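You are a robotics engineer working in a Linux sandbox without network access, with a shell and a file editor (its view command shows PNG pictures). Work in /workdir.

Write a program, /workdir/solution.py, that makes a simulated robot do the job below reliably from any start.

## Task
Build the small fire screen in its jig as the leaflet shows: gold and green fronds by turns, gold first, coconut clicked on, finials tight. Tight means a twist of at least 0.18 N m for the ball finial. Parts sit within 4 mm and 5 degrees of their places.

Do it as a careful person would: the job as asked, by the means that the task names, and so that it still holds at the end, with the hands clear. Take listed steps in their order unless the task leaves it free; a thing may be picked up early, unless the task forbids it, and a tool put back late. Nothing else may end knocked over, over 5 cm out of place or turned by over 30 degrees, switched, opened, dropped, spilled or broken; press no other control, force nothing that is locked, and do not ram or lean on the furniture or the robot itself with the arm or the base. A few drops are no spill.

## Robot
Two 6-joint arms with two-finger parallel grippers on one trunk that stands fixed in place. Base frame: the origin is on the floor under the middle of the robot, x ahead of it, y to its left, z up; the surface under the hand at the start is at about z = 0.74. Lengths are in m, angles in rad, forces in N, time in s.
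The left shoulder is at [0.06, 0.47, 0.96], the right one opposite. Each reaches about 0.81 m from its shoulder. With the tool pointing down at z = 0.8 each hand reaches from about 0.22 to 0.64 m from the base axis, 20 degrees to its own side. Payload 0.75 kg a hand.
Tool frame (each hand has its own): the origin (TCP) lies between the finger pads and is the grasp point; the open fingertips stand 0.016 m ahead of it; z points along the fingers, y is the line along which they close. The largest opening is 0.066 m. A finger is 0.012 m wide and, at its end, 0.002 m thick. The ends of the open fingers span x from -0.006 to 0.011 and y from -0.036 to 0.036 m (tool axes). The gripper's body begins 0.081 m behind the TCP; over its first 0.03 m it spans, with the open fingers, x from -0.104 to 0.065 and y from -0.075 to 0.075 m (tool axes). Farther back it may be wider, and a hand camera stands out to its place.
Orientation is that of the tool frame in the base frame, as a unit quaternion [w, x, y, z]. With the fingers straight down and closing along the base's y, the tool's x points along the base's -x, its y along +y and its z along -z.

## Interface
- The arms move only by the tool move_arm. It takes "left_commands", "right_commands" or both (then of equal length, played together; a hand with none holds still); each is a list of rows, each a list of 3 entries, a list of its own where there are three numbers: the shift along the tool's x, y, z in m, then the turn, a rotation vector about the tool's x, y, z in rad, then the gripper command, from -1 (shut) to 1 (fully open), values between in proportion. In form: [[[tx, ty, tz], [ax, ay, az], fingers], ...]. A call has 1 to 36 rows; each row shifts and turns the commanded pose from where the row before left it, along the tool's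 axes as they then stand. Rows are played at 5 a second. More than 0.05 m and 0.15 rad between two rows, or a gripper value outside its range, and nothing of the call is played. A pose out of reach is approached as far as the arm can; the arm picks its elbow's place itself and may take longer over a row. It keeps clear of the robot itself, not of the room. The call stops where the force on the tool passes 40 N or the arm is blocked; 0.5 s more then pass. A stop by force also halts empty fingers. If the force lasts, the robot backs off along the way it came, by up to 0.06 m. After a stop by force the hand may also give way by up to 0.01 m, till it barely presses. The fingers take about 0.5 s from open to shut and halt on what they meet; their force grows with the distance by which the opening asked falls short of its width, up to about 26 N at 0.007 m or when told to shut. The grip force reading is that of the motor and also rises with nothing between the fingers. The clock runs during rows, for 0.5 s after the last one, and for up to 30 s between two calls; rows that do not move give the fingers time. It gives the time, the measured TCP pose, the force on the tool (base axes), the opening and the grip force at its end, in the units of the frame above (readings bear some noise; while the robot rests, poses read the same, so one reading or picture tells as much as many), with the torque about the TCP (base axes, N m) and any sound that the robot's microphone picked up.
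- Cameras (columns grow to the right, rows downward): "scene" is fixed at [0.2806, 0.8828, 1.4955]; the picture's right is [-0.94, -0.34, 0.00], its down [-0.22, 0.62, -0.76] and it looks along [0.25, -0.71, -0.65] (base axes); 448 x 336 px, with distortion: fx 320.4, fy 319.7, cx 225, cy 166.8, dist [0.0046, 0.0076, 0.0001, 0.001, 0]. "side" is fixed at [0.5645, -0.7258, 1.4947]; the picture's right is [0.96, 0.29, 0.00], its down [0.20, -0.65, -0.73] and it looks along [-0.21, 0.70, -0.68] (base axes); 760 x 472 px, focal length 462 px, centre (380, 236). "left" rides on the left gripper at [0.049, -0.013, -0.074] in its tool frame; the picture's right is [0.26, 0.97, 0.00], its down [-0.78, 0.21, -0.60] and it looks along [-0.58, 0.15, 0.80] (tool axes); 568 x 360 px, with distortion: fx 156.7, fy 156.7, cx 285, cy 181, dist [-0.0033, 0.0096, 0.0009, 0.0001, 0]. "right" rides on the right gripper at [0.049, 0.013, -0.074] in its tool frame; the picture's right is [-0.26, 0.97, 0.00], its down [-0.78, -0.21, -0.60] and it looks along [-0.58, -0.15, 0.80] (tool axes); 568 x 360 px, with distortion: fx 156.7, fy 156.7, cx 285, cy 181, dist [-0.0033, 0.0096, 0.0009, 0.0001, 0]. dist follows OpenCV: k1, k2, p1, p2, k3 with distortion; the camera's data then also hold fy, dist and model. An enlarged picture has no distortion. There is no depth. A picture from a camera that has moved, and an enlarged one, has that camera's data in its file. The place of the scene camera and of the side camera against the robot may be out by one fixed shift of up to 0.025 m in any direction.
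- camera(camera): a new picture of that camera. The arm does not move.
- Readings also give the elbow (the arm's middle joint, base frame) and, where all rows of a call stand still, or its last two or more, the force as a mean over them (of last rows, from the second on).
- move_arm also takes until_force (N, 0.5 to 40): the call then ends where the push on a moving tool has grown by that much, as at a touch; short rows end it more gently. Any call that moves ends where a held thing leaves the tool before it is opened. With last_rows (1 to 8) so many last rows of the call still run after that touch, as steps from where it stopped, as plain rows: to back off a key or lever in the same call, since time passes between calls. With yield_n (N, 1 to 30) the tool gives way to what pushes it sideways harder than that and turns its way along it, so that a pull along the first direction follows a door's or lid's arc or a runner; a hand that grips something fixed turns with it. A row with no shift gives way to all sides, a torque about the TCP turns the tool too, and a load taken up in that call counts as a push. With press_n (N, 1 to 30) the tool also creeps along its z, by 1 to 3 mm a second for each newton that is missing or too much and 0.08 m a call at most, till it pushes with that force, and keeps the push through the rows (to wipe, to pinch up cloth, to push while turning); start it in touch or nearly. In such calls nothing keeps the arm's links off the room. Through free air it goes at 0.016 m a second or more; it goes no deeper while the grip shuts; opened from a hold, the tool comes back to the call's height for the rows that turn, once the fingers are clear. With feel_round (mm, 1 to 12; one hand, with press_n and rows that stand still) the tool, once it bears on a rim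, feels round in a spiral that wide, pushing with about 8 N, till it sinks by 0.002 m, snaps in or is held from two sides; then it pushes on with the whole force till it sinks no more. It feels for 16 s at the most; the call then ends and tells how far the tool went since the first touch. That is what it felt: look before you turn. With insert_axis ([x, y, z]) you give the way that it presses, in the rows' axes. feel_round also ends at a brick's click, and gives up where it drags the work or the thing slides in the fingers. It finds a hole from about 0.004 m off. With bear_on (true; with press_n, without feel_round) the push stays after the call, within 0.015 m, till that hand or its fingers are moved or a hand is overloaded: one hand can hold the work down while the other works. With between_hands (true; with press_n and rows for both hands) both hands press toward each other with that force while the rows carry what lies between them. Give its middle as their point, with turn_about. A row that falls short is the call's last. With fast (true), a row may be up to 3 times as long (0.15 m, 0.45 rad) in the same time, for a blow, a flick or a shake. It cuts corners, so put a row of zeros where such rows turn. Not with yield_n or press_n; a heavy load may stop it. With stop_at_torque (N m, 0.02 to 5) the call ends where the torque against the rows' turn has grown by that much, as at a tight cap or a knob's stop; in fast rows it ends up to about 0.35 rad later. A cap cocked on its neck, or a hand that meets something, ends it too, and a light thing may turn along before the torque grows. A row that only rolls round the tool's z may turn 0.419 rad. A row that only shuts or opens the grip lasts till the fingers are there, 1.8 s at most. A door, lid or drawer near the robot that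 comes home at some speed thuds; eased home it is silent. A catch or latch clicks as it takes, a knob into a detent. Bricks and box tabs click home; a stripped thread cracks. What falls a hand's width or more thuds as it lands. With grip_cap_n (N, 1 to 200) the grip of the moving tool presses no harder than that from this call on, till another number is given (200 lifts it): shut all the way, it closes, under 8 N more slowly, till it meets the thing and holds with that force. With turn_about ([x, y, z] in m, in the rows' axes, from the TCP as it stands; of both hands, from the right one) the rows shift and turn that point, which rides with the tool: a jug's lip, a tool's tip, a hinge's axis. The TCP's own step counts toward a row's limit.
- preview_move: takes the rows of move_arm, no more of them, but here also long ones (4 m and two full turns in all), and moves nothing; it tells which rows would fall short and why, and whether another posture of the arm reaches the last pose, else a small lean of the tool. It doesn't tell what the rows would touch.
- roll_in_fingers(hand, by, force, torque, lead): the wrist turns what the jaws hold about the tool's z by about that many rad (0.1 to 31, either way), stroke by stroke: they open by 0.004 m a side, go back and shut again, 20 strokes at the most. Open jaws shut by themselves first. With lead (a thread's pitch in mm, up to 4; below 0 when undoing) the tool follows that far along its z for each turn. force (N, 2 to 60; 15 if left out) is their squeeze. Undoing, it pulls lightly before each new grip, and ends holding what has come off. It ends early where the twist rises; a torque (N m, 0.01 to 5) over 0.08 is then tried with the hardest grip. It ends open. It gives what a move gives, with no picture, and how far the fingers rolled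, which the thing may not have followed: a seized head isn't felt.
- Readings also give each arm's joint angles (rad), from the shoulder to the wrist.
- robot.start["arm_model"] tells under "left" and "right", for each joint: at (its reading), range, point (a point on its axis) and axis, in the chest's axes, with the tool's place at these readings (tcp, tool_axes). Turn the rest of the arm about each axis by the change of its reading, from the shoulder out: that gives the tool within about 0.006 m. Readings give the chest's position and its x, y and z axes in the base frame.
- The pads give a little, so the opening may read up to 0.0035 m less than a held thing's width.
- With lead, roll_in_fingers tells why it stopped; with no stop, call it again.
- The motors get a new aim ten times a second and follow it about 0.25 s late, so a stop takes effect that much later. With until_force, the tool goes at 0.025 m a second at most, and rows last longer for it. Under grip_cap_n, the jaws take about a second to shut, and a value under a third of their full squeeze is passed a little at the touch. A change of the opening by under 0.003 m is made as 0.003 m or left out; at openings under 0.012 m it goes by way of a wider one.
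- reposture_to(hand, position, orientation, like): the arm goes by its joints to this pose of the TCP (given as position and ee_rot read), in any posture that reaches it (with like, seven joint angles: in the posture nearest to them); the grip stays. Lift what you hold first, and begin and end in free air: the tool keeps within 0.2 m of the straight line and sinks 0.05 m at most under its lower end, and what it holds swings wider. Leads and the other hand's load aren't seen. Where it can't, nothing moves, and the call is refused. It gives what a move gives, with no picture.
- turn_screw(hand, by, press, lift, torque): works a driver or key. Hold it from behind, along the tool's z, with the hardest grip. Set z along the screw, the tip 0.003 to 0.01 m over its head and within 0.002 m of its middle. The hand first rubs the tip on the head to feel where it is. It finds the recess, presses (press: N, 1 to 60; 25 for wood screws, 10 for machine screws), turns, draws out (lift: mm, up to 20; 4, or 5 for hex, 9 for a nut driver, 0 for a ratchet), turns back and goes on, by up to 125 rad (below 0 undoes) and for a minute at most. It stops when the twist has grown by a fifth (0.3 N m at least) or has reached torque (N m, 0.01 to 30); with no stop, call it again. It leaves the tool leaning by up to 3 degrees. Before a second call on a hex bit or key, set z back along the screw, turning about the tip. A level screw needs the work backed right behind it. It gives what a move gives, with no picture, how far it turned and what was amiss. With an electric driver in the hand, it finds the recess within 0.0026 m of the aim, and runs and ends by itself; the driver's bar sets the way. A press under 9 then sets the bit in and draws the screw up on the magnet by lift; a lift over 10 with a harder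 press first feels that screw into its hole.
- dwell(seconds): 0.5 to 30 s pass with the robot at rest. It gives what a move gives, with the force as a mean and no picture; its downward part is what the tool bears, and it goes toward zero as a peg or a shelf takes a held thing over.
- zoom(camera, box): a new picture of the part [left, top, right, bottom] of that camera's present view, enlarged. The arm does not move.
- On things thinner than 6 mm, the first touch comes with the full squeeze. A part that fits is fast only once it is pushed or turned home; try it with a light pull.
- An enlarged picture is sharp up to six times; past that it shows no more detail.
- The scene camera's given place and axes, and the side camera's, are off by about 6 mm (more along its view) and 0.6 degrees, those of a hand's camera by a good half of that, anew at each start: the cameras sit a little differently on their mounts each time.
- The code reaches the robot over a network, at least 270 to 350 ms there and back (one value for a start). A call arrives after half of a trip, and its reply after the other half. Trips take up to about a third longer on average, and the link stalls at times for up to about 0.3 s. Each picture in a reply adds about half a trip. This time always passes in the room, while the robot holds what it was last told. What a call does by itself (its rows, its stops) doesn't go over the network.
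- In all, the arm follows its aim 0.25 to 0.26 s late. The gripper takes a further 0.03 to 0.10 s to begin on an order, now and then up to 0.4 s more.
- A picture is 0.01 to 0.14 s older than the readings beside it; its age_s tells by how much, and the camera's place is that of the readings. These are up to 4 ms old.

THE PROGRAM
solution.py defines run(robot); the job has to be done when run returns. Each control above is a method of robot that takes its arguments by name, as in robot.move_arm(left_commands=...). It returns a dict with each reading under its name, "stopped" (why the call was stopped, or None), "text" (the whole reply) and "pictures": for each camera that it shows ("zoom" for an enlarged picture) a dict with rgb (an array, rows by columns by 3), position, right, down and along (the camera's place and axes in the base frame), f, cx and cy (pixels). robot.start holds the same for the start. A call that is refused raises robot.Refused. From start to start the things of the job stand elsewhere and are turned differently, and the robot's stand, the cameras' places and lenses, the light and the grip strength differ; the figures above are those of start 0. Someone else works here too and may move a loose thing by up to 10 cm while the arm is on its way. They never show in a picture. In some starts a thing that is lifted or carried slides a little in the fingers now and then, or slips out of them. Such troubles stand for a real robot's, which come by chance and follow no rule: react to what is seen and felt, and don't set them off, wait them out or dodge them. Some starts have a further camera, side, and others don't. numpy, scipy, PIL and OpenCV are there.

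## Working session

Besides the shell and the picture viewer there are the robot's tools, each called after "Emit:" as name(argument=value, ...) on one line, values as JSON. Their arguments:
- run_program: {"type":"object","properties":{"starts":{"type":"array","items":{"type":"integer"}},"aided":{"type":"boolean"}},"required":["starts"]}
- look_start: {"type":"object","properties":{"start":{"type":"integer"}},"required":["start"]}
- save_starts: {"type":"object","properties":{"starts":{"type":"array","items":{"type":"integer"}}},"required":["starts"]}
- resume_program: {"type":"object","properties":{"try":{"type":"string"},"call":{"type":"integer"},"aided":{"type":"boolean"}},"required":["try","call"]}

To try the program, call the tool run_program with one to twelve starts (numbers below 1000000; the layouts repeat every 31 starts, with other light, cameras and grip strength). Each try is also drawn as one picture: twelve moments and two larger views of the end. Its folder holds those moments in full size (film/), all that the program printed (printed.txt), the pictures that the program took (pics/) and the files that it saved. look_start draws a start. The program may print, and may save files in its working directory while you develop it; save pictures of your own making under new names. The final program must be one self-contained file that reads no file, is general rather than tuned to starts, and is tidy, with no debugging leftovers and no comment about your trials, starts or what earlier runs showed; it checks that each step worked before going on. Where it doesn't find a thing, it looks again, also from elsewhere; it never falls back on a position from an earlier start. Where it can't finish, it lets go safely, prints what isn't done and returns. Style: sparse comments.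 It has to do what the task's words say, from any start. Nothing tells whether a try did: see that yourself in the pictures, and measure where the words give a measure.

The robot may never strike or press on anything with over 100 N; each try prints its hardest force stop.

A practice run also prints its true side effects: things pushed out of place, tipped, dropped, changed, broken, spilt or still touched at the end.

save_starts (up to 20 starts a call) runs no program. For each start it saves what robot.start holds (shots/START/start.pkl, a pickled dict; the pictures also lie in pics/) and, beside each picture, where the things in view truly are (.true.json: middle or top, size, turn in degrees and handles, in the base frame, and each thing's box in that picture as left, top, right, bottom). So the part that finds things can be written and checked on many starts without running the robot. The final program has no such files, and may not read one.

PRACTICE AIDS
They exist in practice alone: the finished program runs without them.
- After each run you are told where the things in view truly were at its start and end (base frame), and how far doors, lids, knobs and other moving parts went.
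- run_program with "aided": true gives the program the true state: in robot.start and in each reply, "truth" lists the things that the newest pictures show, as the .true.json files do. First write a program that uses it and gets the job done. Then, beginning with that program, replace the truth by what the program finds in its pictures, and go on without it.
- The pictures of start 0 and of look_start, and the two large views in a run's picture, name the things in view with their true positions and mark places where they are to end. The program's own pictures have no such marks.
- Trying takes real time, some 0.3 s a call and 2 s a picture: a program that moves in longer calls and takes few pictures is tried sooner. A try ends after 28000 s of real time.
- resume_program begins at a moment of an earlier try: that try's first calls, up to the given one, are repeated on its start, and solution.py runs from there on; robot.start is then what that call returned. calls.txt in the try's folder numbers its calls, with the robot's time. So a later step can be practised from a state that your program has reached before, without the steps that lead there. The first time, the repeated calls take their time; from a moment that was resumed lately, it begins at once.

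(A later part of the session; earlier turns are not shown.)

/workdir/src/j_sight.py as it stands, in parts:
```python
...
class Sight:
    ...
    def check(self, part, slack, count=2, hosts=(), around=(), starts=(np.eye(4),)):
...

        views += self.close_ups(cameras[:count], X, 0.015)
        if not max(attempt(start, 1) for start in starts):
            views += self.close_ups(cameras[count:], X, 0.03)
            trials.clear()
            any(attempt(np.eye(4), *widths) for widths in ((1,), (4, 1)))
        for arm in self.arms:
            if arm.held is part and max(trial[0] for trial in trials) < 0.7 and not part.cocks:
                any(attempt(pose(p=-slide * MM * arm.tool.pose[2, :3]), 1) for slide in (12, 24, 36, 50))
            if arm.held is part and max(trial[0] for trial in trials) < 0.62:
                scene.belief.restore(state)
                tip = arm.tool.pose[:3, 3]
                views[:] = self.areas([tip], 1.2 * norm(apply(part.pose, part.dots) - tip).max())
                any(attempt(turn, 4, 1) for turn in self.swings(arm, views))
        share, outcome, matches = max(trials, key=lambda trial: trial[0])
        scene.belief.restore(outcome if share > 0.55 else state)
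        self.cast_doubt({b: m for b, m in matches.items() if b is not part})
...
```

```bash
cd /workdir; sed -i 's/for slide in (12, 24, 36, 50))/for slide in range(10, 60, 10))/' src/j_sight.py; python build.py; python build.py /workdir/solution.py; python dev/lint.py | head -4; rm -rf dev/src_021; cp -r src dev/src_021; cp solution.py dev/solution_021.py; grep -nE "note\(|show\(|checkpoint|track\(|open\(|pickle|#dev" solution.py | head; python -c "import solution; print('ok')"; head -24 solution.py; df -h /workdir | tail -1; pgrep -af python | head
```

```text
2998 lines; longest 130 ; over 130: 0
2998 lines; longest 130 ; over 130: 0
once: ['__getitem__', '__len__']
attrs never read: set()
unused in way {'daring'}
unused in resumed {'daring'}
ok
"""Builds the small fire screen in its jig with two arms, guided by shape models fitted to the pictures."""
import itertools
from collections import Counter, namedtuple
from contextlib import suppress
from copy import copy
from functools import cached_property, reduce

import cv2
import numpy as np
from scipy.interpolate import CubicSpline
from scipy.sparse.csgraph import dijkstra
from scipy.spatial import ConvexHull, KDTree
from scipy.spatial.distance import cdist
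from scipy.spatial.transform import Rotation

TABLE_Z = 0.74
MM = 0.001
DEG = np.pi / 180
EX, EY, EZ = np.eye(3)
OTHER, TABLE, WOOD, DARK, STEEL, WHITE, COPPER, BRASS, BRONZE, GOLD, GREEN, ROBOT, MESH = range(13)


# ---------------------------------------------------------------- geometry

/dev/vda        252G   17G   66G  20% /
```

Emit:
run_program(starts=[217,218,219,220,221,222,223,224,225,226,227,228])

```text
start 217: the program ran to its end; ended at 2312 s after 1181 calls; force stops 0; side effects: none; picture: runs/021_start217/film.png
truly, at the start (base frame, m): socketed copper rail middle [0.369, 0.1, 0.796], turned -90.0 degrees; plain copper rail middle [0.3, 0.1, 0.782], turned -90.0 degrees; arched foot middle [0.414, -0.329, 0.805], turned -94.0 degrees; copper upright middle [0.548, -0.339, 0.875], turned -94.0 degrees; arched foot middle [0.45, -0.419, 0.796], turned 96.0 degrees; copper upright middle [0.594, -0.397, 0.875], turned -94.0 degrees; brass mesh panel middle [0.543, 0.59, 0.859], turned 0.0 degrees; palm trunk middle [0.489, 0.145, 0.76], turned -179.0 degrees; drooping gold frond middle [0.572, 0.363, 0.813], turned -92.0 degrees; arching gold frond middle [0.508, 0.389, 0.799], turned -92.0 degrees; rising gold frond middle [0.437, 0.395, 0.794], turned -92.0 degrees; upright gold frond middle [0.372, 0.379, 0.816], turned -92.0 degrees; drooping green frond middle [0.647, -0.175, 0.813], turned -94.0 degrees; arching green frond middle [0.581, -0.194, 0.799], turned -94.0 degrees; rising green frond middle [0.509, -0.193, 0.794], turned -94.0 degrees; upright green frond middle [0.446, -0.171, 0.816], turned -94.0 degrees
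truly, at the end (base frame, m): socketed copper rail middle [0.514, 0.11, 0.814], turned -90.0 degrees; plain copper rail middle [0.534, 0.11, 1.026], turned 90.0 degrees; arched foot middle [0.535, 0.27, 0.797], turned 90.0 degrees; copper upright middle [0.535, 0.27, 0.935], turned 96.0 degrees; arched foot middle [0.535, -0.05, 0.797], turned 90.0 degrees; copper upright middle [0.535, -0.05, 0.935], turned -103.0 degrees; brass mesh panel middle [0.535, 0.11, 0.917], turned -90.0 degrees; palm trunk middle [0.493, 0.038, 0.894], turned -90.0 degrees; drooping gold frond middle [0.491, 0.079, 0.885], turned -90.0 degrees; arching gold frond middle [0.494, 0.103, 0.922], turned -90.0 degrees; rising gold frond middle [0.492, 0.105, 0.969], turned -91.0 degrees; upright gold frond middle [0.496, 0.087, 1.005], turned -93.0 degrees; drooping green frond middle [0.49, 0.027, 0.893], turned -91.0 degrees; arching green frond middle [0.494, 0.005, 0.931], turned -91.0 degrees; rising green frond middle [0.489, 0.003, 0.978], turned -92.0 degrees; upright green frond middle [0.495, 0.019, 1.012], turned -90.0 degrees
a move was stopped: the drooping gold frond slipped out
no grip brings the drooping gold frond to its place
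no grip brings the drooping gold frond to its place
the arching gold frond has moved
the arching gold frond has moved
the arching green frond has moved
the top rail does not sit on the panel
the left arm cannot follow a straight line
The fire screen is built.

start 218: the program ran to its end; ended at 311 s after 161 calls; force stops 0; side effects: none; picture: runs/021_start218/film.png
truly, at the start (base frame, m): socketed copper rail middle [0.422, 0.014, 0.796], turned -93.0 degrees; plain copper rail middle [0.354, 0.017, 0.782], turned -93.0 degrees; arched foot middle [0.497, -0.526, 0.804], turned 176.0 degrees; copper upright middle [0.59, -0.447, 0.875], turned -97.0 degrees; arched foot middle [0.449, -0.561, 0.796], turned 175.0 degrees; copper upright middle [0.633, -0.508, 0.875], turned -97.0 degrees; brass mesh panel middle [0.524, 0.436, 0.859], turned 2.0 degrees; palm trunk middle [0.584, 0.509, 0.76], turned 166.0 degrees; drooping gold frond middle [0.648, 0.269, 0.813], turned -90.0 degrees; arching gold frond middle [0.583, 0.293, 0.799], turned -90.0 degrees; rising gold frond middle [0.512, 0.297, 0.794], turned -90.0 degrees; upright gold frond middle [0.447, 0.279, 0.816], turned -90.0 degrees; drooping green frond middle [0.637, -0.253, 0.813], turned -89.0 degrees; arching green frond middle [0.572, -0.277, 0.799], turned -90.0 degrees; rising green frond middle [0.501, -0.282, 0.794], turned -89.0 degrees; upright green frond middle [0.437, -0.264, 0.816], turned -90.0 degrees
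truly, at the end (base frame, m): socketed copper rail middle [0.491, -0.014, 0.778], turned -104.0 degrees; plain copper rail middle [0.353, 0.017, 0.782], turned -93.0 degrees; arched foot middle [0.585, -0.15, 0.797], turned -90.0 degrees; copper upright middle [0.59, -0.447, 0.875], turned -97.0 degrees; arched foot middle [0.585, 0.17, 0.797], turned 90.0 degrees; copper upright middle [0.633, -0.508, 0.875], turned -97.0 degrees; brass mesh panel middle [0.524, 0.436, 0.859], turned 2.0 degrees; palm trunk middle [0.584, 0.509, 0.76], turned 166.0 degrees; drooping gold frond middle [0.648, 0.269, 0.813], turned -90.0 degrees; arching gold frond middle [0.583, 0.293, 0.799], turned -90.0 degrees; rising gold frond middle [0.512, 0.297, 0.794], turned -90.0 degrees; upright gold frond middle [0.447, 0.279, 0.816], turned -90.0 degrees; drooping green frond middle [0.637, -0.253, 0.813], turned -89.0 degrees; arching green frond middle [0.572, -0.277, 0.799], turned -90.0 degrees; rising green frond middle [0.501, -0.282, 0.794], turned -89.0 degrees; upright green frond middle [0.437, -0.264, 0.816], turned -90.0 degrees
the foot has moved
a move was stopped: the socketed rail slipped out
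the hand is blocked at the socketed rail
a move was stopped: the socketed rail slipped out
no grip brings the socketed rail to its place
no grip brings the socketed rail to its place
no grip brings the socketed rail to its place
no grip brings the socketed rail to its place
no grip brings the socketed rail to its place
a move was stopped: the socketed rail slipped out
no grip brings the socketed rail to its place
no grip brings the socketed rail to its place
no grip brings the socketed rail to its place
no grip brings the socketed rail to its place
no grip brings the socketed rail to its place
no grip brings the socketed rail to its place
no grip brings the socketed rail to its place
no grip brings the socketed rail to its place
no grip brings the socketed rail to its place
giving up on the socketed rail
Not done: socketed rail, trunk, drooping gold frond, drooping green frond, arching gold frond, arching green frond, rising gold frond, rising green frond, upright gold frond, upright green frond, coconut, upright, upright, panel, plain rail, finial, finial

start 219: the program ran to its end; ended at 238 s after 147 calls; force stops 0; side effects: none; picture: runs/021_start219/film.png
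truly, at the start (base frame, m): socketed copper rail middle [0.383, -0.003, 0.796], turned -89.0 degrees; plain copper rail middle [0.314, -0.005, 0.782], turned -89.0 degrees; arched foot middle [0.348, -0.528, 0.787], turned 94.0 degrees; copper upright middle [0.548, -0.409, 0.875], turned -91.0 degrees; arched foot middle [0.412, -0.462, 0.805], turned -91.0 degrees; copper upright middle [0.597, -0.464, 0.875], turned -91.0 degrees; brass mesh panel middle [0.464, 0.497, 0.859], turned 14.0 degrees; palm trunk middle [0.477, -0.003, 0.761], turned -57.0 degrees; drooping gold frond middle [0.58, 0.27, 0.813], turned -87.0 degrees; arching gold frond middle [0.514, 0.29, 0.799], turned -87.0 degrees; rising gold frond middle [0.442, 0.29, 0.794], turned -87.0 degrees; upright gold frond middle [0.379, 0.268, 0.816], turned -87.0 degrees; drooping green frond middle [0.613, -0.267, 0.813], turned -92.0 degrees; arching green frond middle [0.547, -0.289, 0.799], turned -92.0 degrees; rising green frond middle [0.476, -0.29, 0.794], turned -92.0 degrees; upright green frond middle [0.412, -0.27, 0.816], turned -92.0 degrees
truly, at the end (base frame, m): socketed copper rail middle [0.514, 0.01, 0.814], turned -90.0 degrees; plain copper rail middle [0.314, -0.005, 0.782], turned -89.0 degrees; arched foot middle [0.535, 0.17, 0.797], turned 90.0 degrees; copper upright middle [0.548, -0.409, 0.875], turned -91.0 degrees; arched foot middle [0.535, -0.15, 0.797], turned -90.0 degrees; copper upright middle [0.597, -0.464, 0.875], turned -91.0 degrees; brass mesh panel middle [0.464, 0.497, 0.859], turned 14.0 degrees; palm trunk middle [0.535, 0.046, 0.76], turned -53.0 degrees; drooping gold frond middle [0.58, 0.27, 0.813], turned -87.0 degrees; arching gold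 frond middle [0.514, 0.29, 0.799], turned -87.0 degrees; rising gold frond middle [0.442, 0.29, 0.794], turned -87.0 degrees; upright gold frond middle [0.379, 0.268, 0.816], turned -87.0 degrees; drooping green frond middle [0.613, -0.267, 0.813], turned -92.0 degrees; arching green frond middle [0.547, -0.289, 0.799], turned -92.0 degrees; rising green frond middle [0.476, -0.29, 0.794], turned -92.0 degrees; upright green frond middle [0.412, -0.27, 0.816], turned -92.0 degrees
the trunk is not where it was expected
no grip brings the trunk to its place
no grip brings the trunk to its place
no grip brings the trunk to its place
no grip brings the trunk to its place
no grip brings the trunk to its place
no grip brings the trunk to its place
no grip brings the trunk to its place
no grip brings the trunk to its place
no grip brings the trunk to its place
no grip brings the trunk to its place
no grip brings the trunk to its place
no grip brings the trunk to its place
no grip brings the trunk to its place
no grip brings the trunk to its place
no grip brings the trunk to its place
no grip brings the trunk to its place
no grip brings the trunk to its place
giving up on the trunk
Not done: trunk, drooping gold frond, drooping green frond, arching gold frond, arching green frond, rising gold frond, rising green frond, upright gold frond, upright green frond, coconut, upright, upright, panel, plain rail, finial, finial

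start 220: the program ran to its end; ended at 1842 s after 969 calls; force stops 0; side effects: none; picture: runs/021_start220/film.png
truly, at the start (base frame, m): socketed copper rail middle [0.374, 0.106, 0.796], turned -91.0 degrees; plain copper rail middle [0.305, 0.107, 0.782], turned -91.0 degrees; arched foot middle [0.436, -0.377, 0.805], turned -69.0 degrees; copper upright middle [0.562, -0.328, 0.875], turned -69.0 degrees; arched foot middle [0.521, -0.454, 0.796], turned 146.0 degrees; copper upright middle [0.628, -0.361, 0.875], turned -69.0 degrees; brass mesh panel middle [0.444, 0.559, 0.859], turned 9.0 degrees; palm trunk middle [0.462, 0.12, 0.76], turned -168.0 degrees; drooping gold frond middle [0.598, 0.369, 0.813], turned -90.0 degrees; arching gold frond middle [0.533, 0.393, 0.799], turned -90.0 degrees; rising gold frond middle [0.462, 0.397, 0.794], turned -90.0 degrees; upright gold frond middle [0.397, 0.379, 0.816], turned -90.0 degrees; drooping green frond middle [0.599, -0.156, 0.813], turned -90.0 degrees; arching green frond middle [0.534, -0.18, 0.799], turned -90.0 degrees; rising green frond middle [0.463, -0.183, 0.794], turned -90.0 degrees; upright green frond middle [0.398, -0.165, 0.816], turned -90.0 degrees
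truly, at the end (base frame, m): socketed copper rail middle [0.514, 0.11, 0.814], turned -90.0 degrees; plain copper rail middle [0.535, 0.11, 1.026], turned 90.0 degrees; arched foot middle [0.535, -0.05, 0.797], turned -90.0 degrees; copper upright middle [0.535, -0.05, 0.935], turned -100.0 degrees; arched foot middle [0.535, 0.27, 0.797], turned -90.0 degrees; copper upright middle [0.535, 0.27, 0.935], turned -72.0 degrees; brass mesh panel middle [0.535, 0.111, 0.917], turned -90.0 degrees; palm trunk middle [0.493, 0.037, 0.894], turned -90.0 degrees; drooping gold frond middle [0.491, 0.079, 0.885], turned -90.0 degrees; arching gold frond middle [0.494, 0.103, 0.922], turned -90.0 degrees; rising gold frond middle [0.491, 0.105, 0.969], turned -90.0 degrees; upright gold frond middle [0.496, 0.087, 1.005], turned -94.0 degrees; drooping green frond middle [0.49, 0.027, 0.893], turned -91.0 degrees; arching green frond middle [0.494, 0.005, 0.931], turned -90.0 degrees; rising green frond middle [0.489, 0.003, 0.978], turned -92.0 degrees; upright green frond middle [0.495, 0.019, 1.012], turned -90.0 degrees
The fire screen is built.

start 221: the program ran to its end; ended at 2216 s after 1128 calls; force stops 0; side effects: none; picture: runs/021_start221/film.png
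truly, at the start (base frame, m): socketed copper rail middle [0.439, 0.06, 0.796], turned -90.0 degrees; plain copper rail middle [0.37, 0.06, 0.782], turned -90.0 degrees; arched foot middle [0.419, -0.487, 0.787], turned 111.0 degrees; copper upright middle [0.564, -0.342, 0.875], turned -89.0 degrees; arched foot middle [0.43, -0.399, 0.805], turned -89.0 degrees; copper upright middle [0.615, -0.397, 0.875], turned -89.0 degrees; brass mesh panel middle [0.586, 0.548, 0.859], turned 10.0 degrees; palm trunk middle [0.623, 0.251, 0.761], turned 141.0 degrees; drooping gold frond middle [0.648, 0.319, 0.813], turned -90.0 degrees; arching gold frond middle [0.583, 0.343, 0.799], turned -90.0 degrees; rising gold frond middle [0.512, 0.347, 0.794], turned -90.0 degrees; upright gold frond middle [0.447, 0.329, 0.816], turned -90.0 degrees; drooping green frond middle [0.637, -0.202, 0.813], turned -91.0 degrees; arching green frond middle [0.571, -0.224, 0.799], turned -91.0 degrees; rising green frond middle [0.5, -0.226, 0.794], turned -91.0 degrees; upright green frond middle [0.436, -0.206, 0.816], turned -91.0 degrees
truly, at the end (base frame, m): socketed copper rail middle [0.563, 0.06, 0.814], turned -90.0 degrees; plain copper rail middle [0.584, 0.06, 1.026], turned -90.0 degrees; arched foot middle [0.585, 0.22, 0.797], turned -90.0 degrees; copper upright middle [0.584, -0.1, 0.936], turned -136.0 degrees; arched foot middle [0.585, -0.1, 0.797], turned -90.0 degrees; copper upright middle [0.584, 0.22, 0.936], turned -9.0 degrees; brass mesh panel middle [0.584, 0.06, 0.917], turned -90.0 degrees; palm trunk middle [0.543, -0.012, 0.894], turned -90.0 degrees; drooping gold frond middle [0.54, 0.029, 0.885], turned -90.0 degrees; arching gold frond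 middle [0.544, 0.053, 0.922], turned -90.0 degrees; rising gold frond middle [0.541, 0.055, 0.968], turned -90.0 degrees; upright gold frond middle [0.546, 0.037, 1.005], turned -94.0 degrees; drooping green frond middle [0.541, -0.022, 0.893], turned -90.0 degrees; arching green frond middle [0.543, -0.045, 0.931], turned -91.0 degrees; rising green frond middle [0.539, -0.047, 0.978], turned -92.0 degrees; upright green frond middle [0.545, -0.031, 1.012], turned -90.0 degrees
the foot has moved
the rising gold frond has moved
The fire screen is built.

start 222: the program ran to its end; ended at 1817 s after 957 calls; force stops 0; side effects: none; picture: runs/021_start222/film.png
truly, at the start (base frame, m): socketed copper rail middle [0.375, 0.118, 0.796], turned -92.0 degrees; plain copper rail middle [0.306, 0.12, 0.782], turned -92.0 degrees; arched foot middle [0.424, -0.347, 0.805], turned -106.0 degrees; copper upright middle [0.554, -0.384, 0.875], turned -106.0 degrees; arched foot middle [0.449, -0.475, 0.787], turned -124.0 degrees; copper upright middle [0.587, -0.451, 0.875], turned -106.0 degrees; brass mesh panel middle [0.436, 0.55, 0.859], turned 1.0 degrees; palm trunk middle [0.331, 0.495, 0.76], turned 157.0 degrees; drooping gold frond middle [0.584, 0.38, 0.813], turned -91.0 degrees; arching gold frond middle [0.519, 0.405, 0.799], turned -91.0 degrees; rising gold frond middle [0.448, 0.41, 0.794], turned -91.0 degrees; upright gold frond middle [0.383, 0.392, 0.816], turned -91.0 degrees; drooping green frond middle [0.596, -0.172, 0.813], turned -93.0 degrees; arching green frond middle [0.53, -0.193, 0.799], turned -93.0 degrees; rising green frond middle [0.459, -0.192, 0.794], turned -93.0 degrees; upright green frond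 middle [0.395, -0.171, 0.816], turned -93.0 degrees
truly, at the end (base frame, m): socketed copper rail middle [0.514, 0.11, 0.814], turned -90.0 degrees; plain copper rail middle [0.535, 0.11, 1.026], turned 90.0 degrees; arched foot middle [0.535, 0.27, 0.797], turned 90.0 degrees; copper upright middle [0.534, -0.05, 0.935], turned -124.0 degrees; arched foot middle [0.535, -0.05, 0.797], turned -90.0 degrees; copper upright middle [0.535, 0.27, 0.935], turned -49.0 degrees; brass mesh panel middle [0.535, 0.11, 0.917], turned -90.0 degrees; palm trunk middle [0.493, 0.037, 0.894], turned -90.0 degrees; drooping gold frond middle [0.49, 0.079, 0.885], turned -90.0 degrees; arching gold frond middle [0.494, 0.102, 0.922], turned -90.0 degrees; rising gold frond middle [0.491, 0.105, 0.968], turned -90.0 degrees; upright gold frond middle [0.496, 0.087, 1.005], turned -94.0 degrees; drooping green frond middle [0.49, 0.027, 0.893], turned -90.0 degrees; arching green frond middle [0.494, 0.005, 0.931], turned -90.0 degrees; rising green frond middle [0.49, 0.003, 0.978], turned -91.0 degrees; upright green frond middle [0.495, 0.019, 1.012], turned -90.0 degrees
The fire screen is built.

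start 223: the program ran to its end; ended at 2197 s after 1144 calls; force stops 0; side effects: none; picture: runs/021_start223/film.png
truly, at the start (base frame, m): socketed copper rail middle [0.389, 0.11, 0.796], turned -90.0 degrees; plain copper rail middle [0.32, 0.11, 0.782], turned -90.0 degrees; arched foot middle [0.281, -0.353, 0.787], turned -174.0 degrees; copper upright middle [0.616, -0.34, 0.875], turned -90.0 degrees; arched foot middle [0.494, -0.478, 0.752], turned -179.0 degrees; copper upright middle [0.666, -0.395, 0.875], turned -90.0 degrees; brass mesh panel middle [0.519, 0.6, 0.859], turned -13.0 degrees; palm trunk middle [0.496, 0.238, 0.761], turned 170.0 degrees; drooping gold frond middle [0.598, 0.369, 0.813], turned -90.0 degrees; arching gold frond middle [0.533, 0.393, 0.799], turned -90.0 degrees; rising gold frond middle [0.462, 0.397, 0.794], turned -90.0 degrees; upright gold frond middle [0.397, 0.379, 0.816], turned -90.0 degrees; drooping green frond middle [0.636, -0.193, 0.813], turned -96.0 degrees; arching green frond middle [0.569, -0.211, 0.799], turned -96.0 degrees; rising green frond middle [0.498, -0.207, 0.794], turned -96.0 degrees; upright green frond middle [0.436, -0.183, 0.816], turned -96.0 degrees
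truly, at the end (base frame, m): socketed copper rail middle [0.513, 0.11, 0.814], turned -90.0 degrees; plain copper rail middle [0.534, 0.11, 1.026], turned -90.0 degrees; arched foot middle [0.535, 0.27, 0.797], turned -90.0 degrees; copper upright middle [0.534, 0.27, 0.936], turned -25.0 degrees; arched foot middle [0.535, -0.05, 0.797], turned -90.0 degrees; copper upright middle [0.534, -0.05, 0.936], turned -65.0 degrees; brass mesh panel middle [0.534, 0.11, 0.917], turned -90.0 degrees; palm trunk middle [0.493, 0.038, 0.894], turned -90.0 degrees; drooping gold frond middle [0.49, 0.079, 0.885], turned -90.0 degrees; arching gold frond middle [0.494, 0.103, 0.922], turned -90.0 degrees; rising gold frond middle [0.491, 0.106, 0.968], turned -90.0 degrees; upright gold frond middle [0.495, 0.087, 1.005], turned -92.0 degrees; drooping green frond middle [0.49, 0.028, 0.893], turned -90.0 degrees; arching green frond middle [0.493, 0.005, 0.931], turned -90.0 degrees; rising green frond middle [0.489, 0.003, 0.978], turned -92.0 degrees; upright green frond middle [0.495, 0.019, 1.012], turned -90.0 degrees
a move was stopped: the rising green frond slipped out
the top rail does not sit on the panel
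the hand is blocked at the plain rail
the left arm cannot follow a straight line
the plain rail has moved
The fire screen is built.

start 224: the program ran to its end; ended at 2222 s after 1235 calls; force stops 0; side effects: none; picture: runs/021_start224/film.png
truly, at the start (base frame, m): socketed copper rail middle [0.389, 0.16, 0.796], turned -90.0 degrees; plain copper rail middle [0.32, 0.16, 0.782], turned -90.0 degrees; arched foot middle [0.48, -0.379, 0.796], turned 113.0 degrees; copper upright middle [0.59, -0.269, 0.875], turned -84.0 degrees; arched foot middle [0.578, -0.371, 0.796], turned 4.0 degrees; copper upright middle [0.645, -0.319, 0.875], turned -84.0 degrees; brass mesh panel middle [0.446, 0.6, 0.859], turned -6.0 degrees; palm trunk middle [0.46, 0.236, 0.764], turned 167.0 degrees; drooping gold frond middle [0.615, 0.411, 0.813], turned -90.0 degrees; arching gold frond middle [0.55, 0.435, 0.799], turned -90.0 degrees; rising gold frond middle [0.479, 0.439, 0.794], turned -90.0 degrees; upright gold frond middle [0.414, 0.421, 0.816], turned -90.0 degrees; drooping green frond middle [0.61, -0.109, 0.813], turned -86.0 degrees; arching green frond middle [0.547, -0.138, 0.799], turned -86.0 degrees; rising green frond middle [0.476, -0.147, 0.794], turned -86.0 degrees; upright green frond middle [0.41, -0.133, 0.816], turned -86.0 degrees
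truly, at the end (base frame, m): socketed copper rail middle [0.514, 0.16, 0.814], turned -90.0 degrees; plain copper rail middle [0.534, 0.16, 1.026], turned 90.0 degrees; arched foot middle [0.535, 0.0, 0.797], turned -90.0 degrees; copper upright middle [0.535, 0.0, 0.935], turned -92.0 degrees; arched foot middle [0.535, 0.32, 0.797], turned 90.0 degrees; copper upright middle [0.535, 0.32, 0.935], turned 87.0 degrees; brass mesh panel middle [0.535, 0.161, 0.917], turned -90.0 degrees; palm trunk middle [0.493, 0.087, 0.894], turned -90.0 degrees; drooping gold frond middle [0.49, 0.129, 0.885], turned -90.0 degrees; arching gold frond middle [0.494, 0.152, 0.922], turned -90.0 degrees; rising gold frond middle [0.491, 0.156, 0.968], turned -90.0 degrees; upright gold frond middle [0.496, 0.137, 1.005], turned -94.0 degrees; drooping green frond middle [0.49, 0.077, 0.893], turned -90.0 degrees; arching green frond middle [0.494, 0.054, 0.931], turned -90.0 degrees; rising green frond middle [0.49, 0.053, 0.978], turned -92.0 degrees; upright green frond middle [0.495, 0.069, 1.012], turned -90.0 degrees
the trunk is not where it was expected
the trunk is not where it was expected
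the trunk has moved
The fire screen is built.

start 225: the program ran to its end; ended at 1622 s after 921 calls; force stops 0; side effects: none; picture: runs/021_start225/film.png
truly, at the start (base frame, m): socketed copper rail middle [0.389, 0.11, 0.796], turned -90.0 degrees; plain copper rail middle [0.32, 0.11, 0.782], turned -90.0 degrees; arched foot middle [0.337, -0.27, 0.757], turned -90.0 degrees; copper upright middle [0.53, -0.315, 0.875], turned -90.0 degrees; arched foot middle [0.424, -0.452, 0.787], turned 115.0 degrees; copper upright middle [0.58, -0.37, 0.875], turned -90.0 degrees; brass mesh panel middle [0.467, 0.569, 0.859], turned 2.0 degrees; palm trunk middle [0.508, 0.123, 0.761], turned -96.0 degrees; drooping gold frond middle [0.591, 0.382, 0.813], turned -87.0 degrees; arching gold frond middle [0.524, 0.402, 0.799], turned -87.0 degrees; rising gold frond middle [0.453, 0.402, 0.794], turned -87.0 degrees; upright gold frond middle [0.39, 0.38, 0.816], turned -87.0 degrees; drooping green frond middle [0.603, -0.145, 0.813], turned -88.0 degrees; arching green frond middle [0.538, -0.171, 0.799], turned -88.0 degrees; rising green frond middle [0.467, -0.177, 0.794], turned -88.0 degrees; upright green frond middle [0.402, -0.16, 0.816], turned -89.0 degrees
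truly, at the end (base frame, m): socketed copper rail middle [0.514, 0.11, 0.814], turned -90.0 degrees; plain copper rail middle [0.535, 0.11, 1.026], turned 90.0 degrees; arched foot middle [0.535, -0.05, 0.797], turned 90.0 degrees; copper upright middle [0.535, 0.27, 0.936], turned -2.0 degrees; arched foot middle [0.535, 0.27, 0.797], turned 90.0 degrees; copper upright middle [0.535, -0.05, 0.936], turned -70.0 degrees; brass mesh panel middle [0.535, 0.111, 0.917], turned -90.0 degrees; palm trunk middle [0.493, 0.038, 0.894], turned -90.0 degrees; drooping gold frond middle [0.49, 0.079, 0.885], turned -90.0 degrees; arching gold frond middle [0.494, 0.103, 0.922], turned -90.0 degrees; rising gold frond middle [0.491, 0.106, 0.968], turned -90.0 degrees; upright gold frond middle [0.494, 0.087, 1.005], turned -92.0 degrees; drooping green frond middle [0.49, 0.028, 0.893], turned -90.0 degrees; arching green frond middle [0.494, 0.005, 0.931], turned -90.0 degrees; rising green frond middle [0.49, 0.003, 0.978], turned -91.0 degrees; upright green frond middle [0.494, 0.019, 1.012], turned -90.0 degrees
the finial is not where it was expected
no grip brings the finial to its place
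no grip brings the finial to its place
no grip brings the finial to its place
no grip brings the finial to its place
no grip brings the finial to its place
no grip brings the finial to its place
no grip brings the finial to its place
no grip brings the finial to its place
no grip brings the finial to its place
no grip brings the finial to its place
no grip brings the finial to its place
no grip brings the finial to its place
no grip brings the finial to its place
no grip brings the finial to its place
no grip brings the finial to its place
no grip brings the finial to its place
no grip brings the finial to its place
no grip brings the finial to its place
giving up on the finial
Not done: finial

start 226: the program ran to its end; ended at 1955 s after 1054 calls; force stops 0; side effects: none; picture: runs/021_start226/film.png
truly, at the start (base frame, m): socketed copper rail middle [0.368, 0.226, 0.796], turned -90.0 degrees; plain copper rail middle [0.299, 0.226, 0.782], turned -90.0 degrees; arched foot middle [0.4, -0.242, 0.796], turned -6.0 degrees; copper upright middle [0.584, -0.217, 0.875], turned -97.0 degrees; arched foot middle [0.526, -0.305, 0.787], turned -97.0 degrees; copper upright middle [0.626, -0.278, 0.875], turned -97.0 degrees; brass mesh panel middle [0.56, 0.703, 0.859], turned 0.0 degrees; palm trunk middle [0.523, 0.408, 0.761], turned -139.0 degrees; drooping gold frond middle [0.599, 0.511, 0.813], turned -85.0 degrees; arching gold frond middle [0.532, 0.528, 0.799], turned -85.0 degrees; rising gold frond middle [0.461, 0.525, 0.794], turned -85.0 degrees; upright gold frond middle [0.399, 0.501, 0.816], turned -85.0 degrees; drooping green frond middle [0.594, -0.047, 0.813], turned -89.0 degrees; arching green frond middle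 [0.53, -0.071, 0.799], turned -89.0 degrees; rising green frond middle [0.459, -0.076, 0.794], turned -89.0 degrees; upright green frond middle [0.394, -0.058, 0.816], turned -89.0 degrees
truly, at the end (base frame, m): socketed copper rail middle [0.513, 0.21, 0.814], turned -90.0 degrees; plain copper rail middle [0.534, 0.21, 1.026], turned -90.0 degrees; arched foot middle [0.535, 0.37, 0.797], turned 90.0 degrees; copper upright middle [0.535, 0.37, 0.935], turned -30.0 degrees; arched foot middle [0.535, 0.05, 0.797], turned -90.0 degrees; copper upright middle [0.534, 0.05, 0.935], turned -121.0 degrees; brass mesh panel middle [0.535, 0.209, 0.917], turned -90.0 degrees; palm trunk middle [0.493, 0.138, 0.894], turned -90.0 degrees; drooping gold frond middle [0.49, 0.179, 0.885], turned -89.0 degrees; arching gold frond middle [0.494, 0.203, 0.922], turned -90.0 degrees; rising gold frond middle [0.491, 0.205, 0.968], turned -90.0 degrees; upright gold frond middle [0.496, 0.187, 1.005], turned -94.0 degrees; drooping green frond middle [0.49, 0.127, 0.893], turned -90.0 degrees; arching green frond middle [0.493, 0.105, 0.931], turned -90.0 degrees; rising green frond middle [0.489, 0.103, 0.978], turned -92.0 degrees; upright green frond middle [0.495, 0.119, 1.012], turned -90.0 degrees
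no grip brings the drooping green frond to its place
The fire screen is built.

start 227: the program ran to its end; ended at 2048 s after 1054 calls; force stops 0; side effects: none; picture: runs/021_start227/film.png
truly, at the start (base frame, m): socketed copper rail middle [0.439, 0.11, 0.796], turned -90.0 degrees; plain copper rail middle [0.37, 0.11, 0.782], turned -90.0 degrees; arched foot middle [0.483, -0.319, 0.796], turned -70.0 degrees; copper upright middle [0.597, -0.35, 0.875], turned -99.0 degrees; arched foot middle [0.413, -0.482, 0.752], turned -75.0 degrees; copper upright middle [0.638, -0.412, 0.875], turned -99.0 degrees; brass mesh panel middle [0.562, 0.598, 0.859], turned -7.0 degrees; palm trunk middle [0.566, 0.314, 0.75], turned 111.0 degrees; drooping gold frond middle [0.648, 0.369, 0.813], turned -90.0 degrees; arching gold frond middle [0.583, 0.393, 0.799], turned -90.0 degrees; rising gold frond middle [0.664, 0.387, 0.768], turned 168.0 degrees; upright gold frond middle [0.447, 0.379, 0.816], turned -90.0 degrees; drooping green frond middle [0.664, -0.174, 0.813], turned -90.0 degrees; arching green frond middle [0.599, -0.198, 0.799], turned -90.0 degrees; rising green frond middle [0.528, -0.202, 0.794], turned -90.0 degrees; upright green frond middle [0.463, -0.184, 0.816], turned -90.0 degrees
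truly, at the end (base frame, m): socketed copper rail middle [0.564, 0.11, 0.814], turned -90.0 degrees; plain copper rail middle [0.585, 0.11, 1.026], turned -90.0 degrees; arched foot middle [0.585, 0.27, 0.797], turned 90.0 degrees; copper upright middle [0.585, 0.27, 0.935], turned -19.0 degrees; arched foot middle [0.585, -0.05, 0.797], turned -90.0 degrees; copper upright middle [0.584, -0.05, 0.935], turned -115.0 degrees; brass mesh panel middle [0.585, 0.111, 0.917], turned -90.0 degrees; palm trunk middle [0.543, 0.038, 0.894], turned -90.0 degrees; drooping gold frond middle [0.54, 0.079, 0.885], turned -89.0 degrees; arching gold frond middle [0.544, 0.103, 0.922], turned -90.0 degrees; rising gold frond middle [0.541, 0.105, 0.968], turned -90.0 degrees; upright gold frond middle [0.546, 0.087, 1.005], turned -94.0 degrees; drooping green frond middle [0.54, 0.027, 0.893], turned -90.0 degrees; arching green frond middle [0.544, 0.005, 0.931], turned -91.0 degrees; rising green frond middle [0.539, 0.003, 0.978], turned -92.0 degrees; upright green frond middle [0.545, 0.019, 1.012], turned -90.0 degrees
no clear path for the left arm
no clear path for the left arm
no clear path for the left arm
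The fire screen is built.

start 228: the program ran to its end; ended at 1967 s after 1019 calls; force stops 0; side effects: none; picture: runs/021_start228/film.png
truly, at the start (base frame, m): socketed copper rail middle [0.379, 0.119, 0.796], turned -89.0 degrees; plain copper rail middle [0.31, 0.118, 0.782], turned -89.0 degrees; arched foot middle [0.434, -0.324, 0.805], turned 75.0 degrees; copper upright middle [0.544, -0.315, 0.875], turned -94.0 degrees; arched foot middle [0.38, -0.452, 0.787], turned -77.0 degrees; copper upright middle [0.591, -0.373, 0.875], turned -94.0 degrees; brass mesh panel middle [0.447, 0.601, 0.859], turned -14.0 degrees; palm trunk middle [0.332, 0.456, 0.768], turned -88.0 degrees; drooping gold frond middle [0.58, 0.38, 0.813], turned -87.0 degrees; arching gold frond middle [0.514, 0.401, 0.799], turned -87.0 degrees; rising gold frond middle [0.443, 0.4, 0.794], turned -87.0 degrees; upright gold frond middle [0.379, 0.378, 0.816], turned -87.0 degrees; drooping green frond middle [0.608, -0.161, 0.813], turned -91.0 degrees; arching green frond middle [0.542, -0.183, 0.799], turned -92.0 degrees; rising green frond middle [0.471, -0.185, 0.794], turned -92.0 degrees; upright green frond middle [0.407, -0.165, 0.816], turned -92.0 degrees
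truly, at the end (base frame, m): socketed copper rail middle [0.513, 0.11, 0.814], turned -90.0 degrees; plain copper rail middle [0.534, 0.11, 1.026], turned 90.0 degrees; arched foot middle [0.535, 0.27, 0.797], turned -90.0 degrees; copper upright middle [0.535, 0.27, 0.936], turned -36.0 degrees; arched foot middle [0.535, -0.05, 0.797], turned 90.0 degrees; copper upright middle [0.535, -0.05, 0.935], turned -114.0 degrees; brass mesh panel middle [0.535, 0.11, 0.917], turned -90.0 degrees; palm trunk middle [0.493, 0.037, 0.894], turned -90.0 degrees; drooping gold frond middle [0.491, 0.079, 0.885], turned -90.0 degrees; arching gold frond middle [0.494, 0.102, 0.922], turned -90.0 degrees; rising gold frond middle [0.491, 0.105, 0.968], turned -90.0 degrees; upright gold frond middle [0.495, 0.087, 1.005], turned -92.0 degrees; drooping green frond middle [0.49, 0.027, 0.893], turned -90.0 degrees; arching green frond middle [0.493, 0.005, 0.931], turned -91.0 degrees; rising green frond middle [0.489, 0.003, 0.978], turned -92.0 degrees; upright green frond middle [0.495, 0.019, 1.012], turned -90.0 degrees
The fire screen is built.
```

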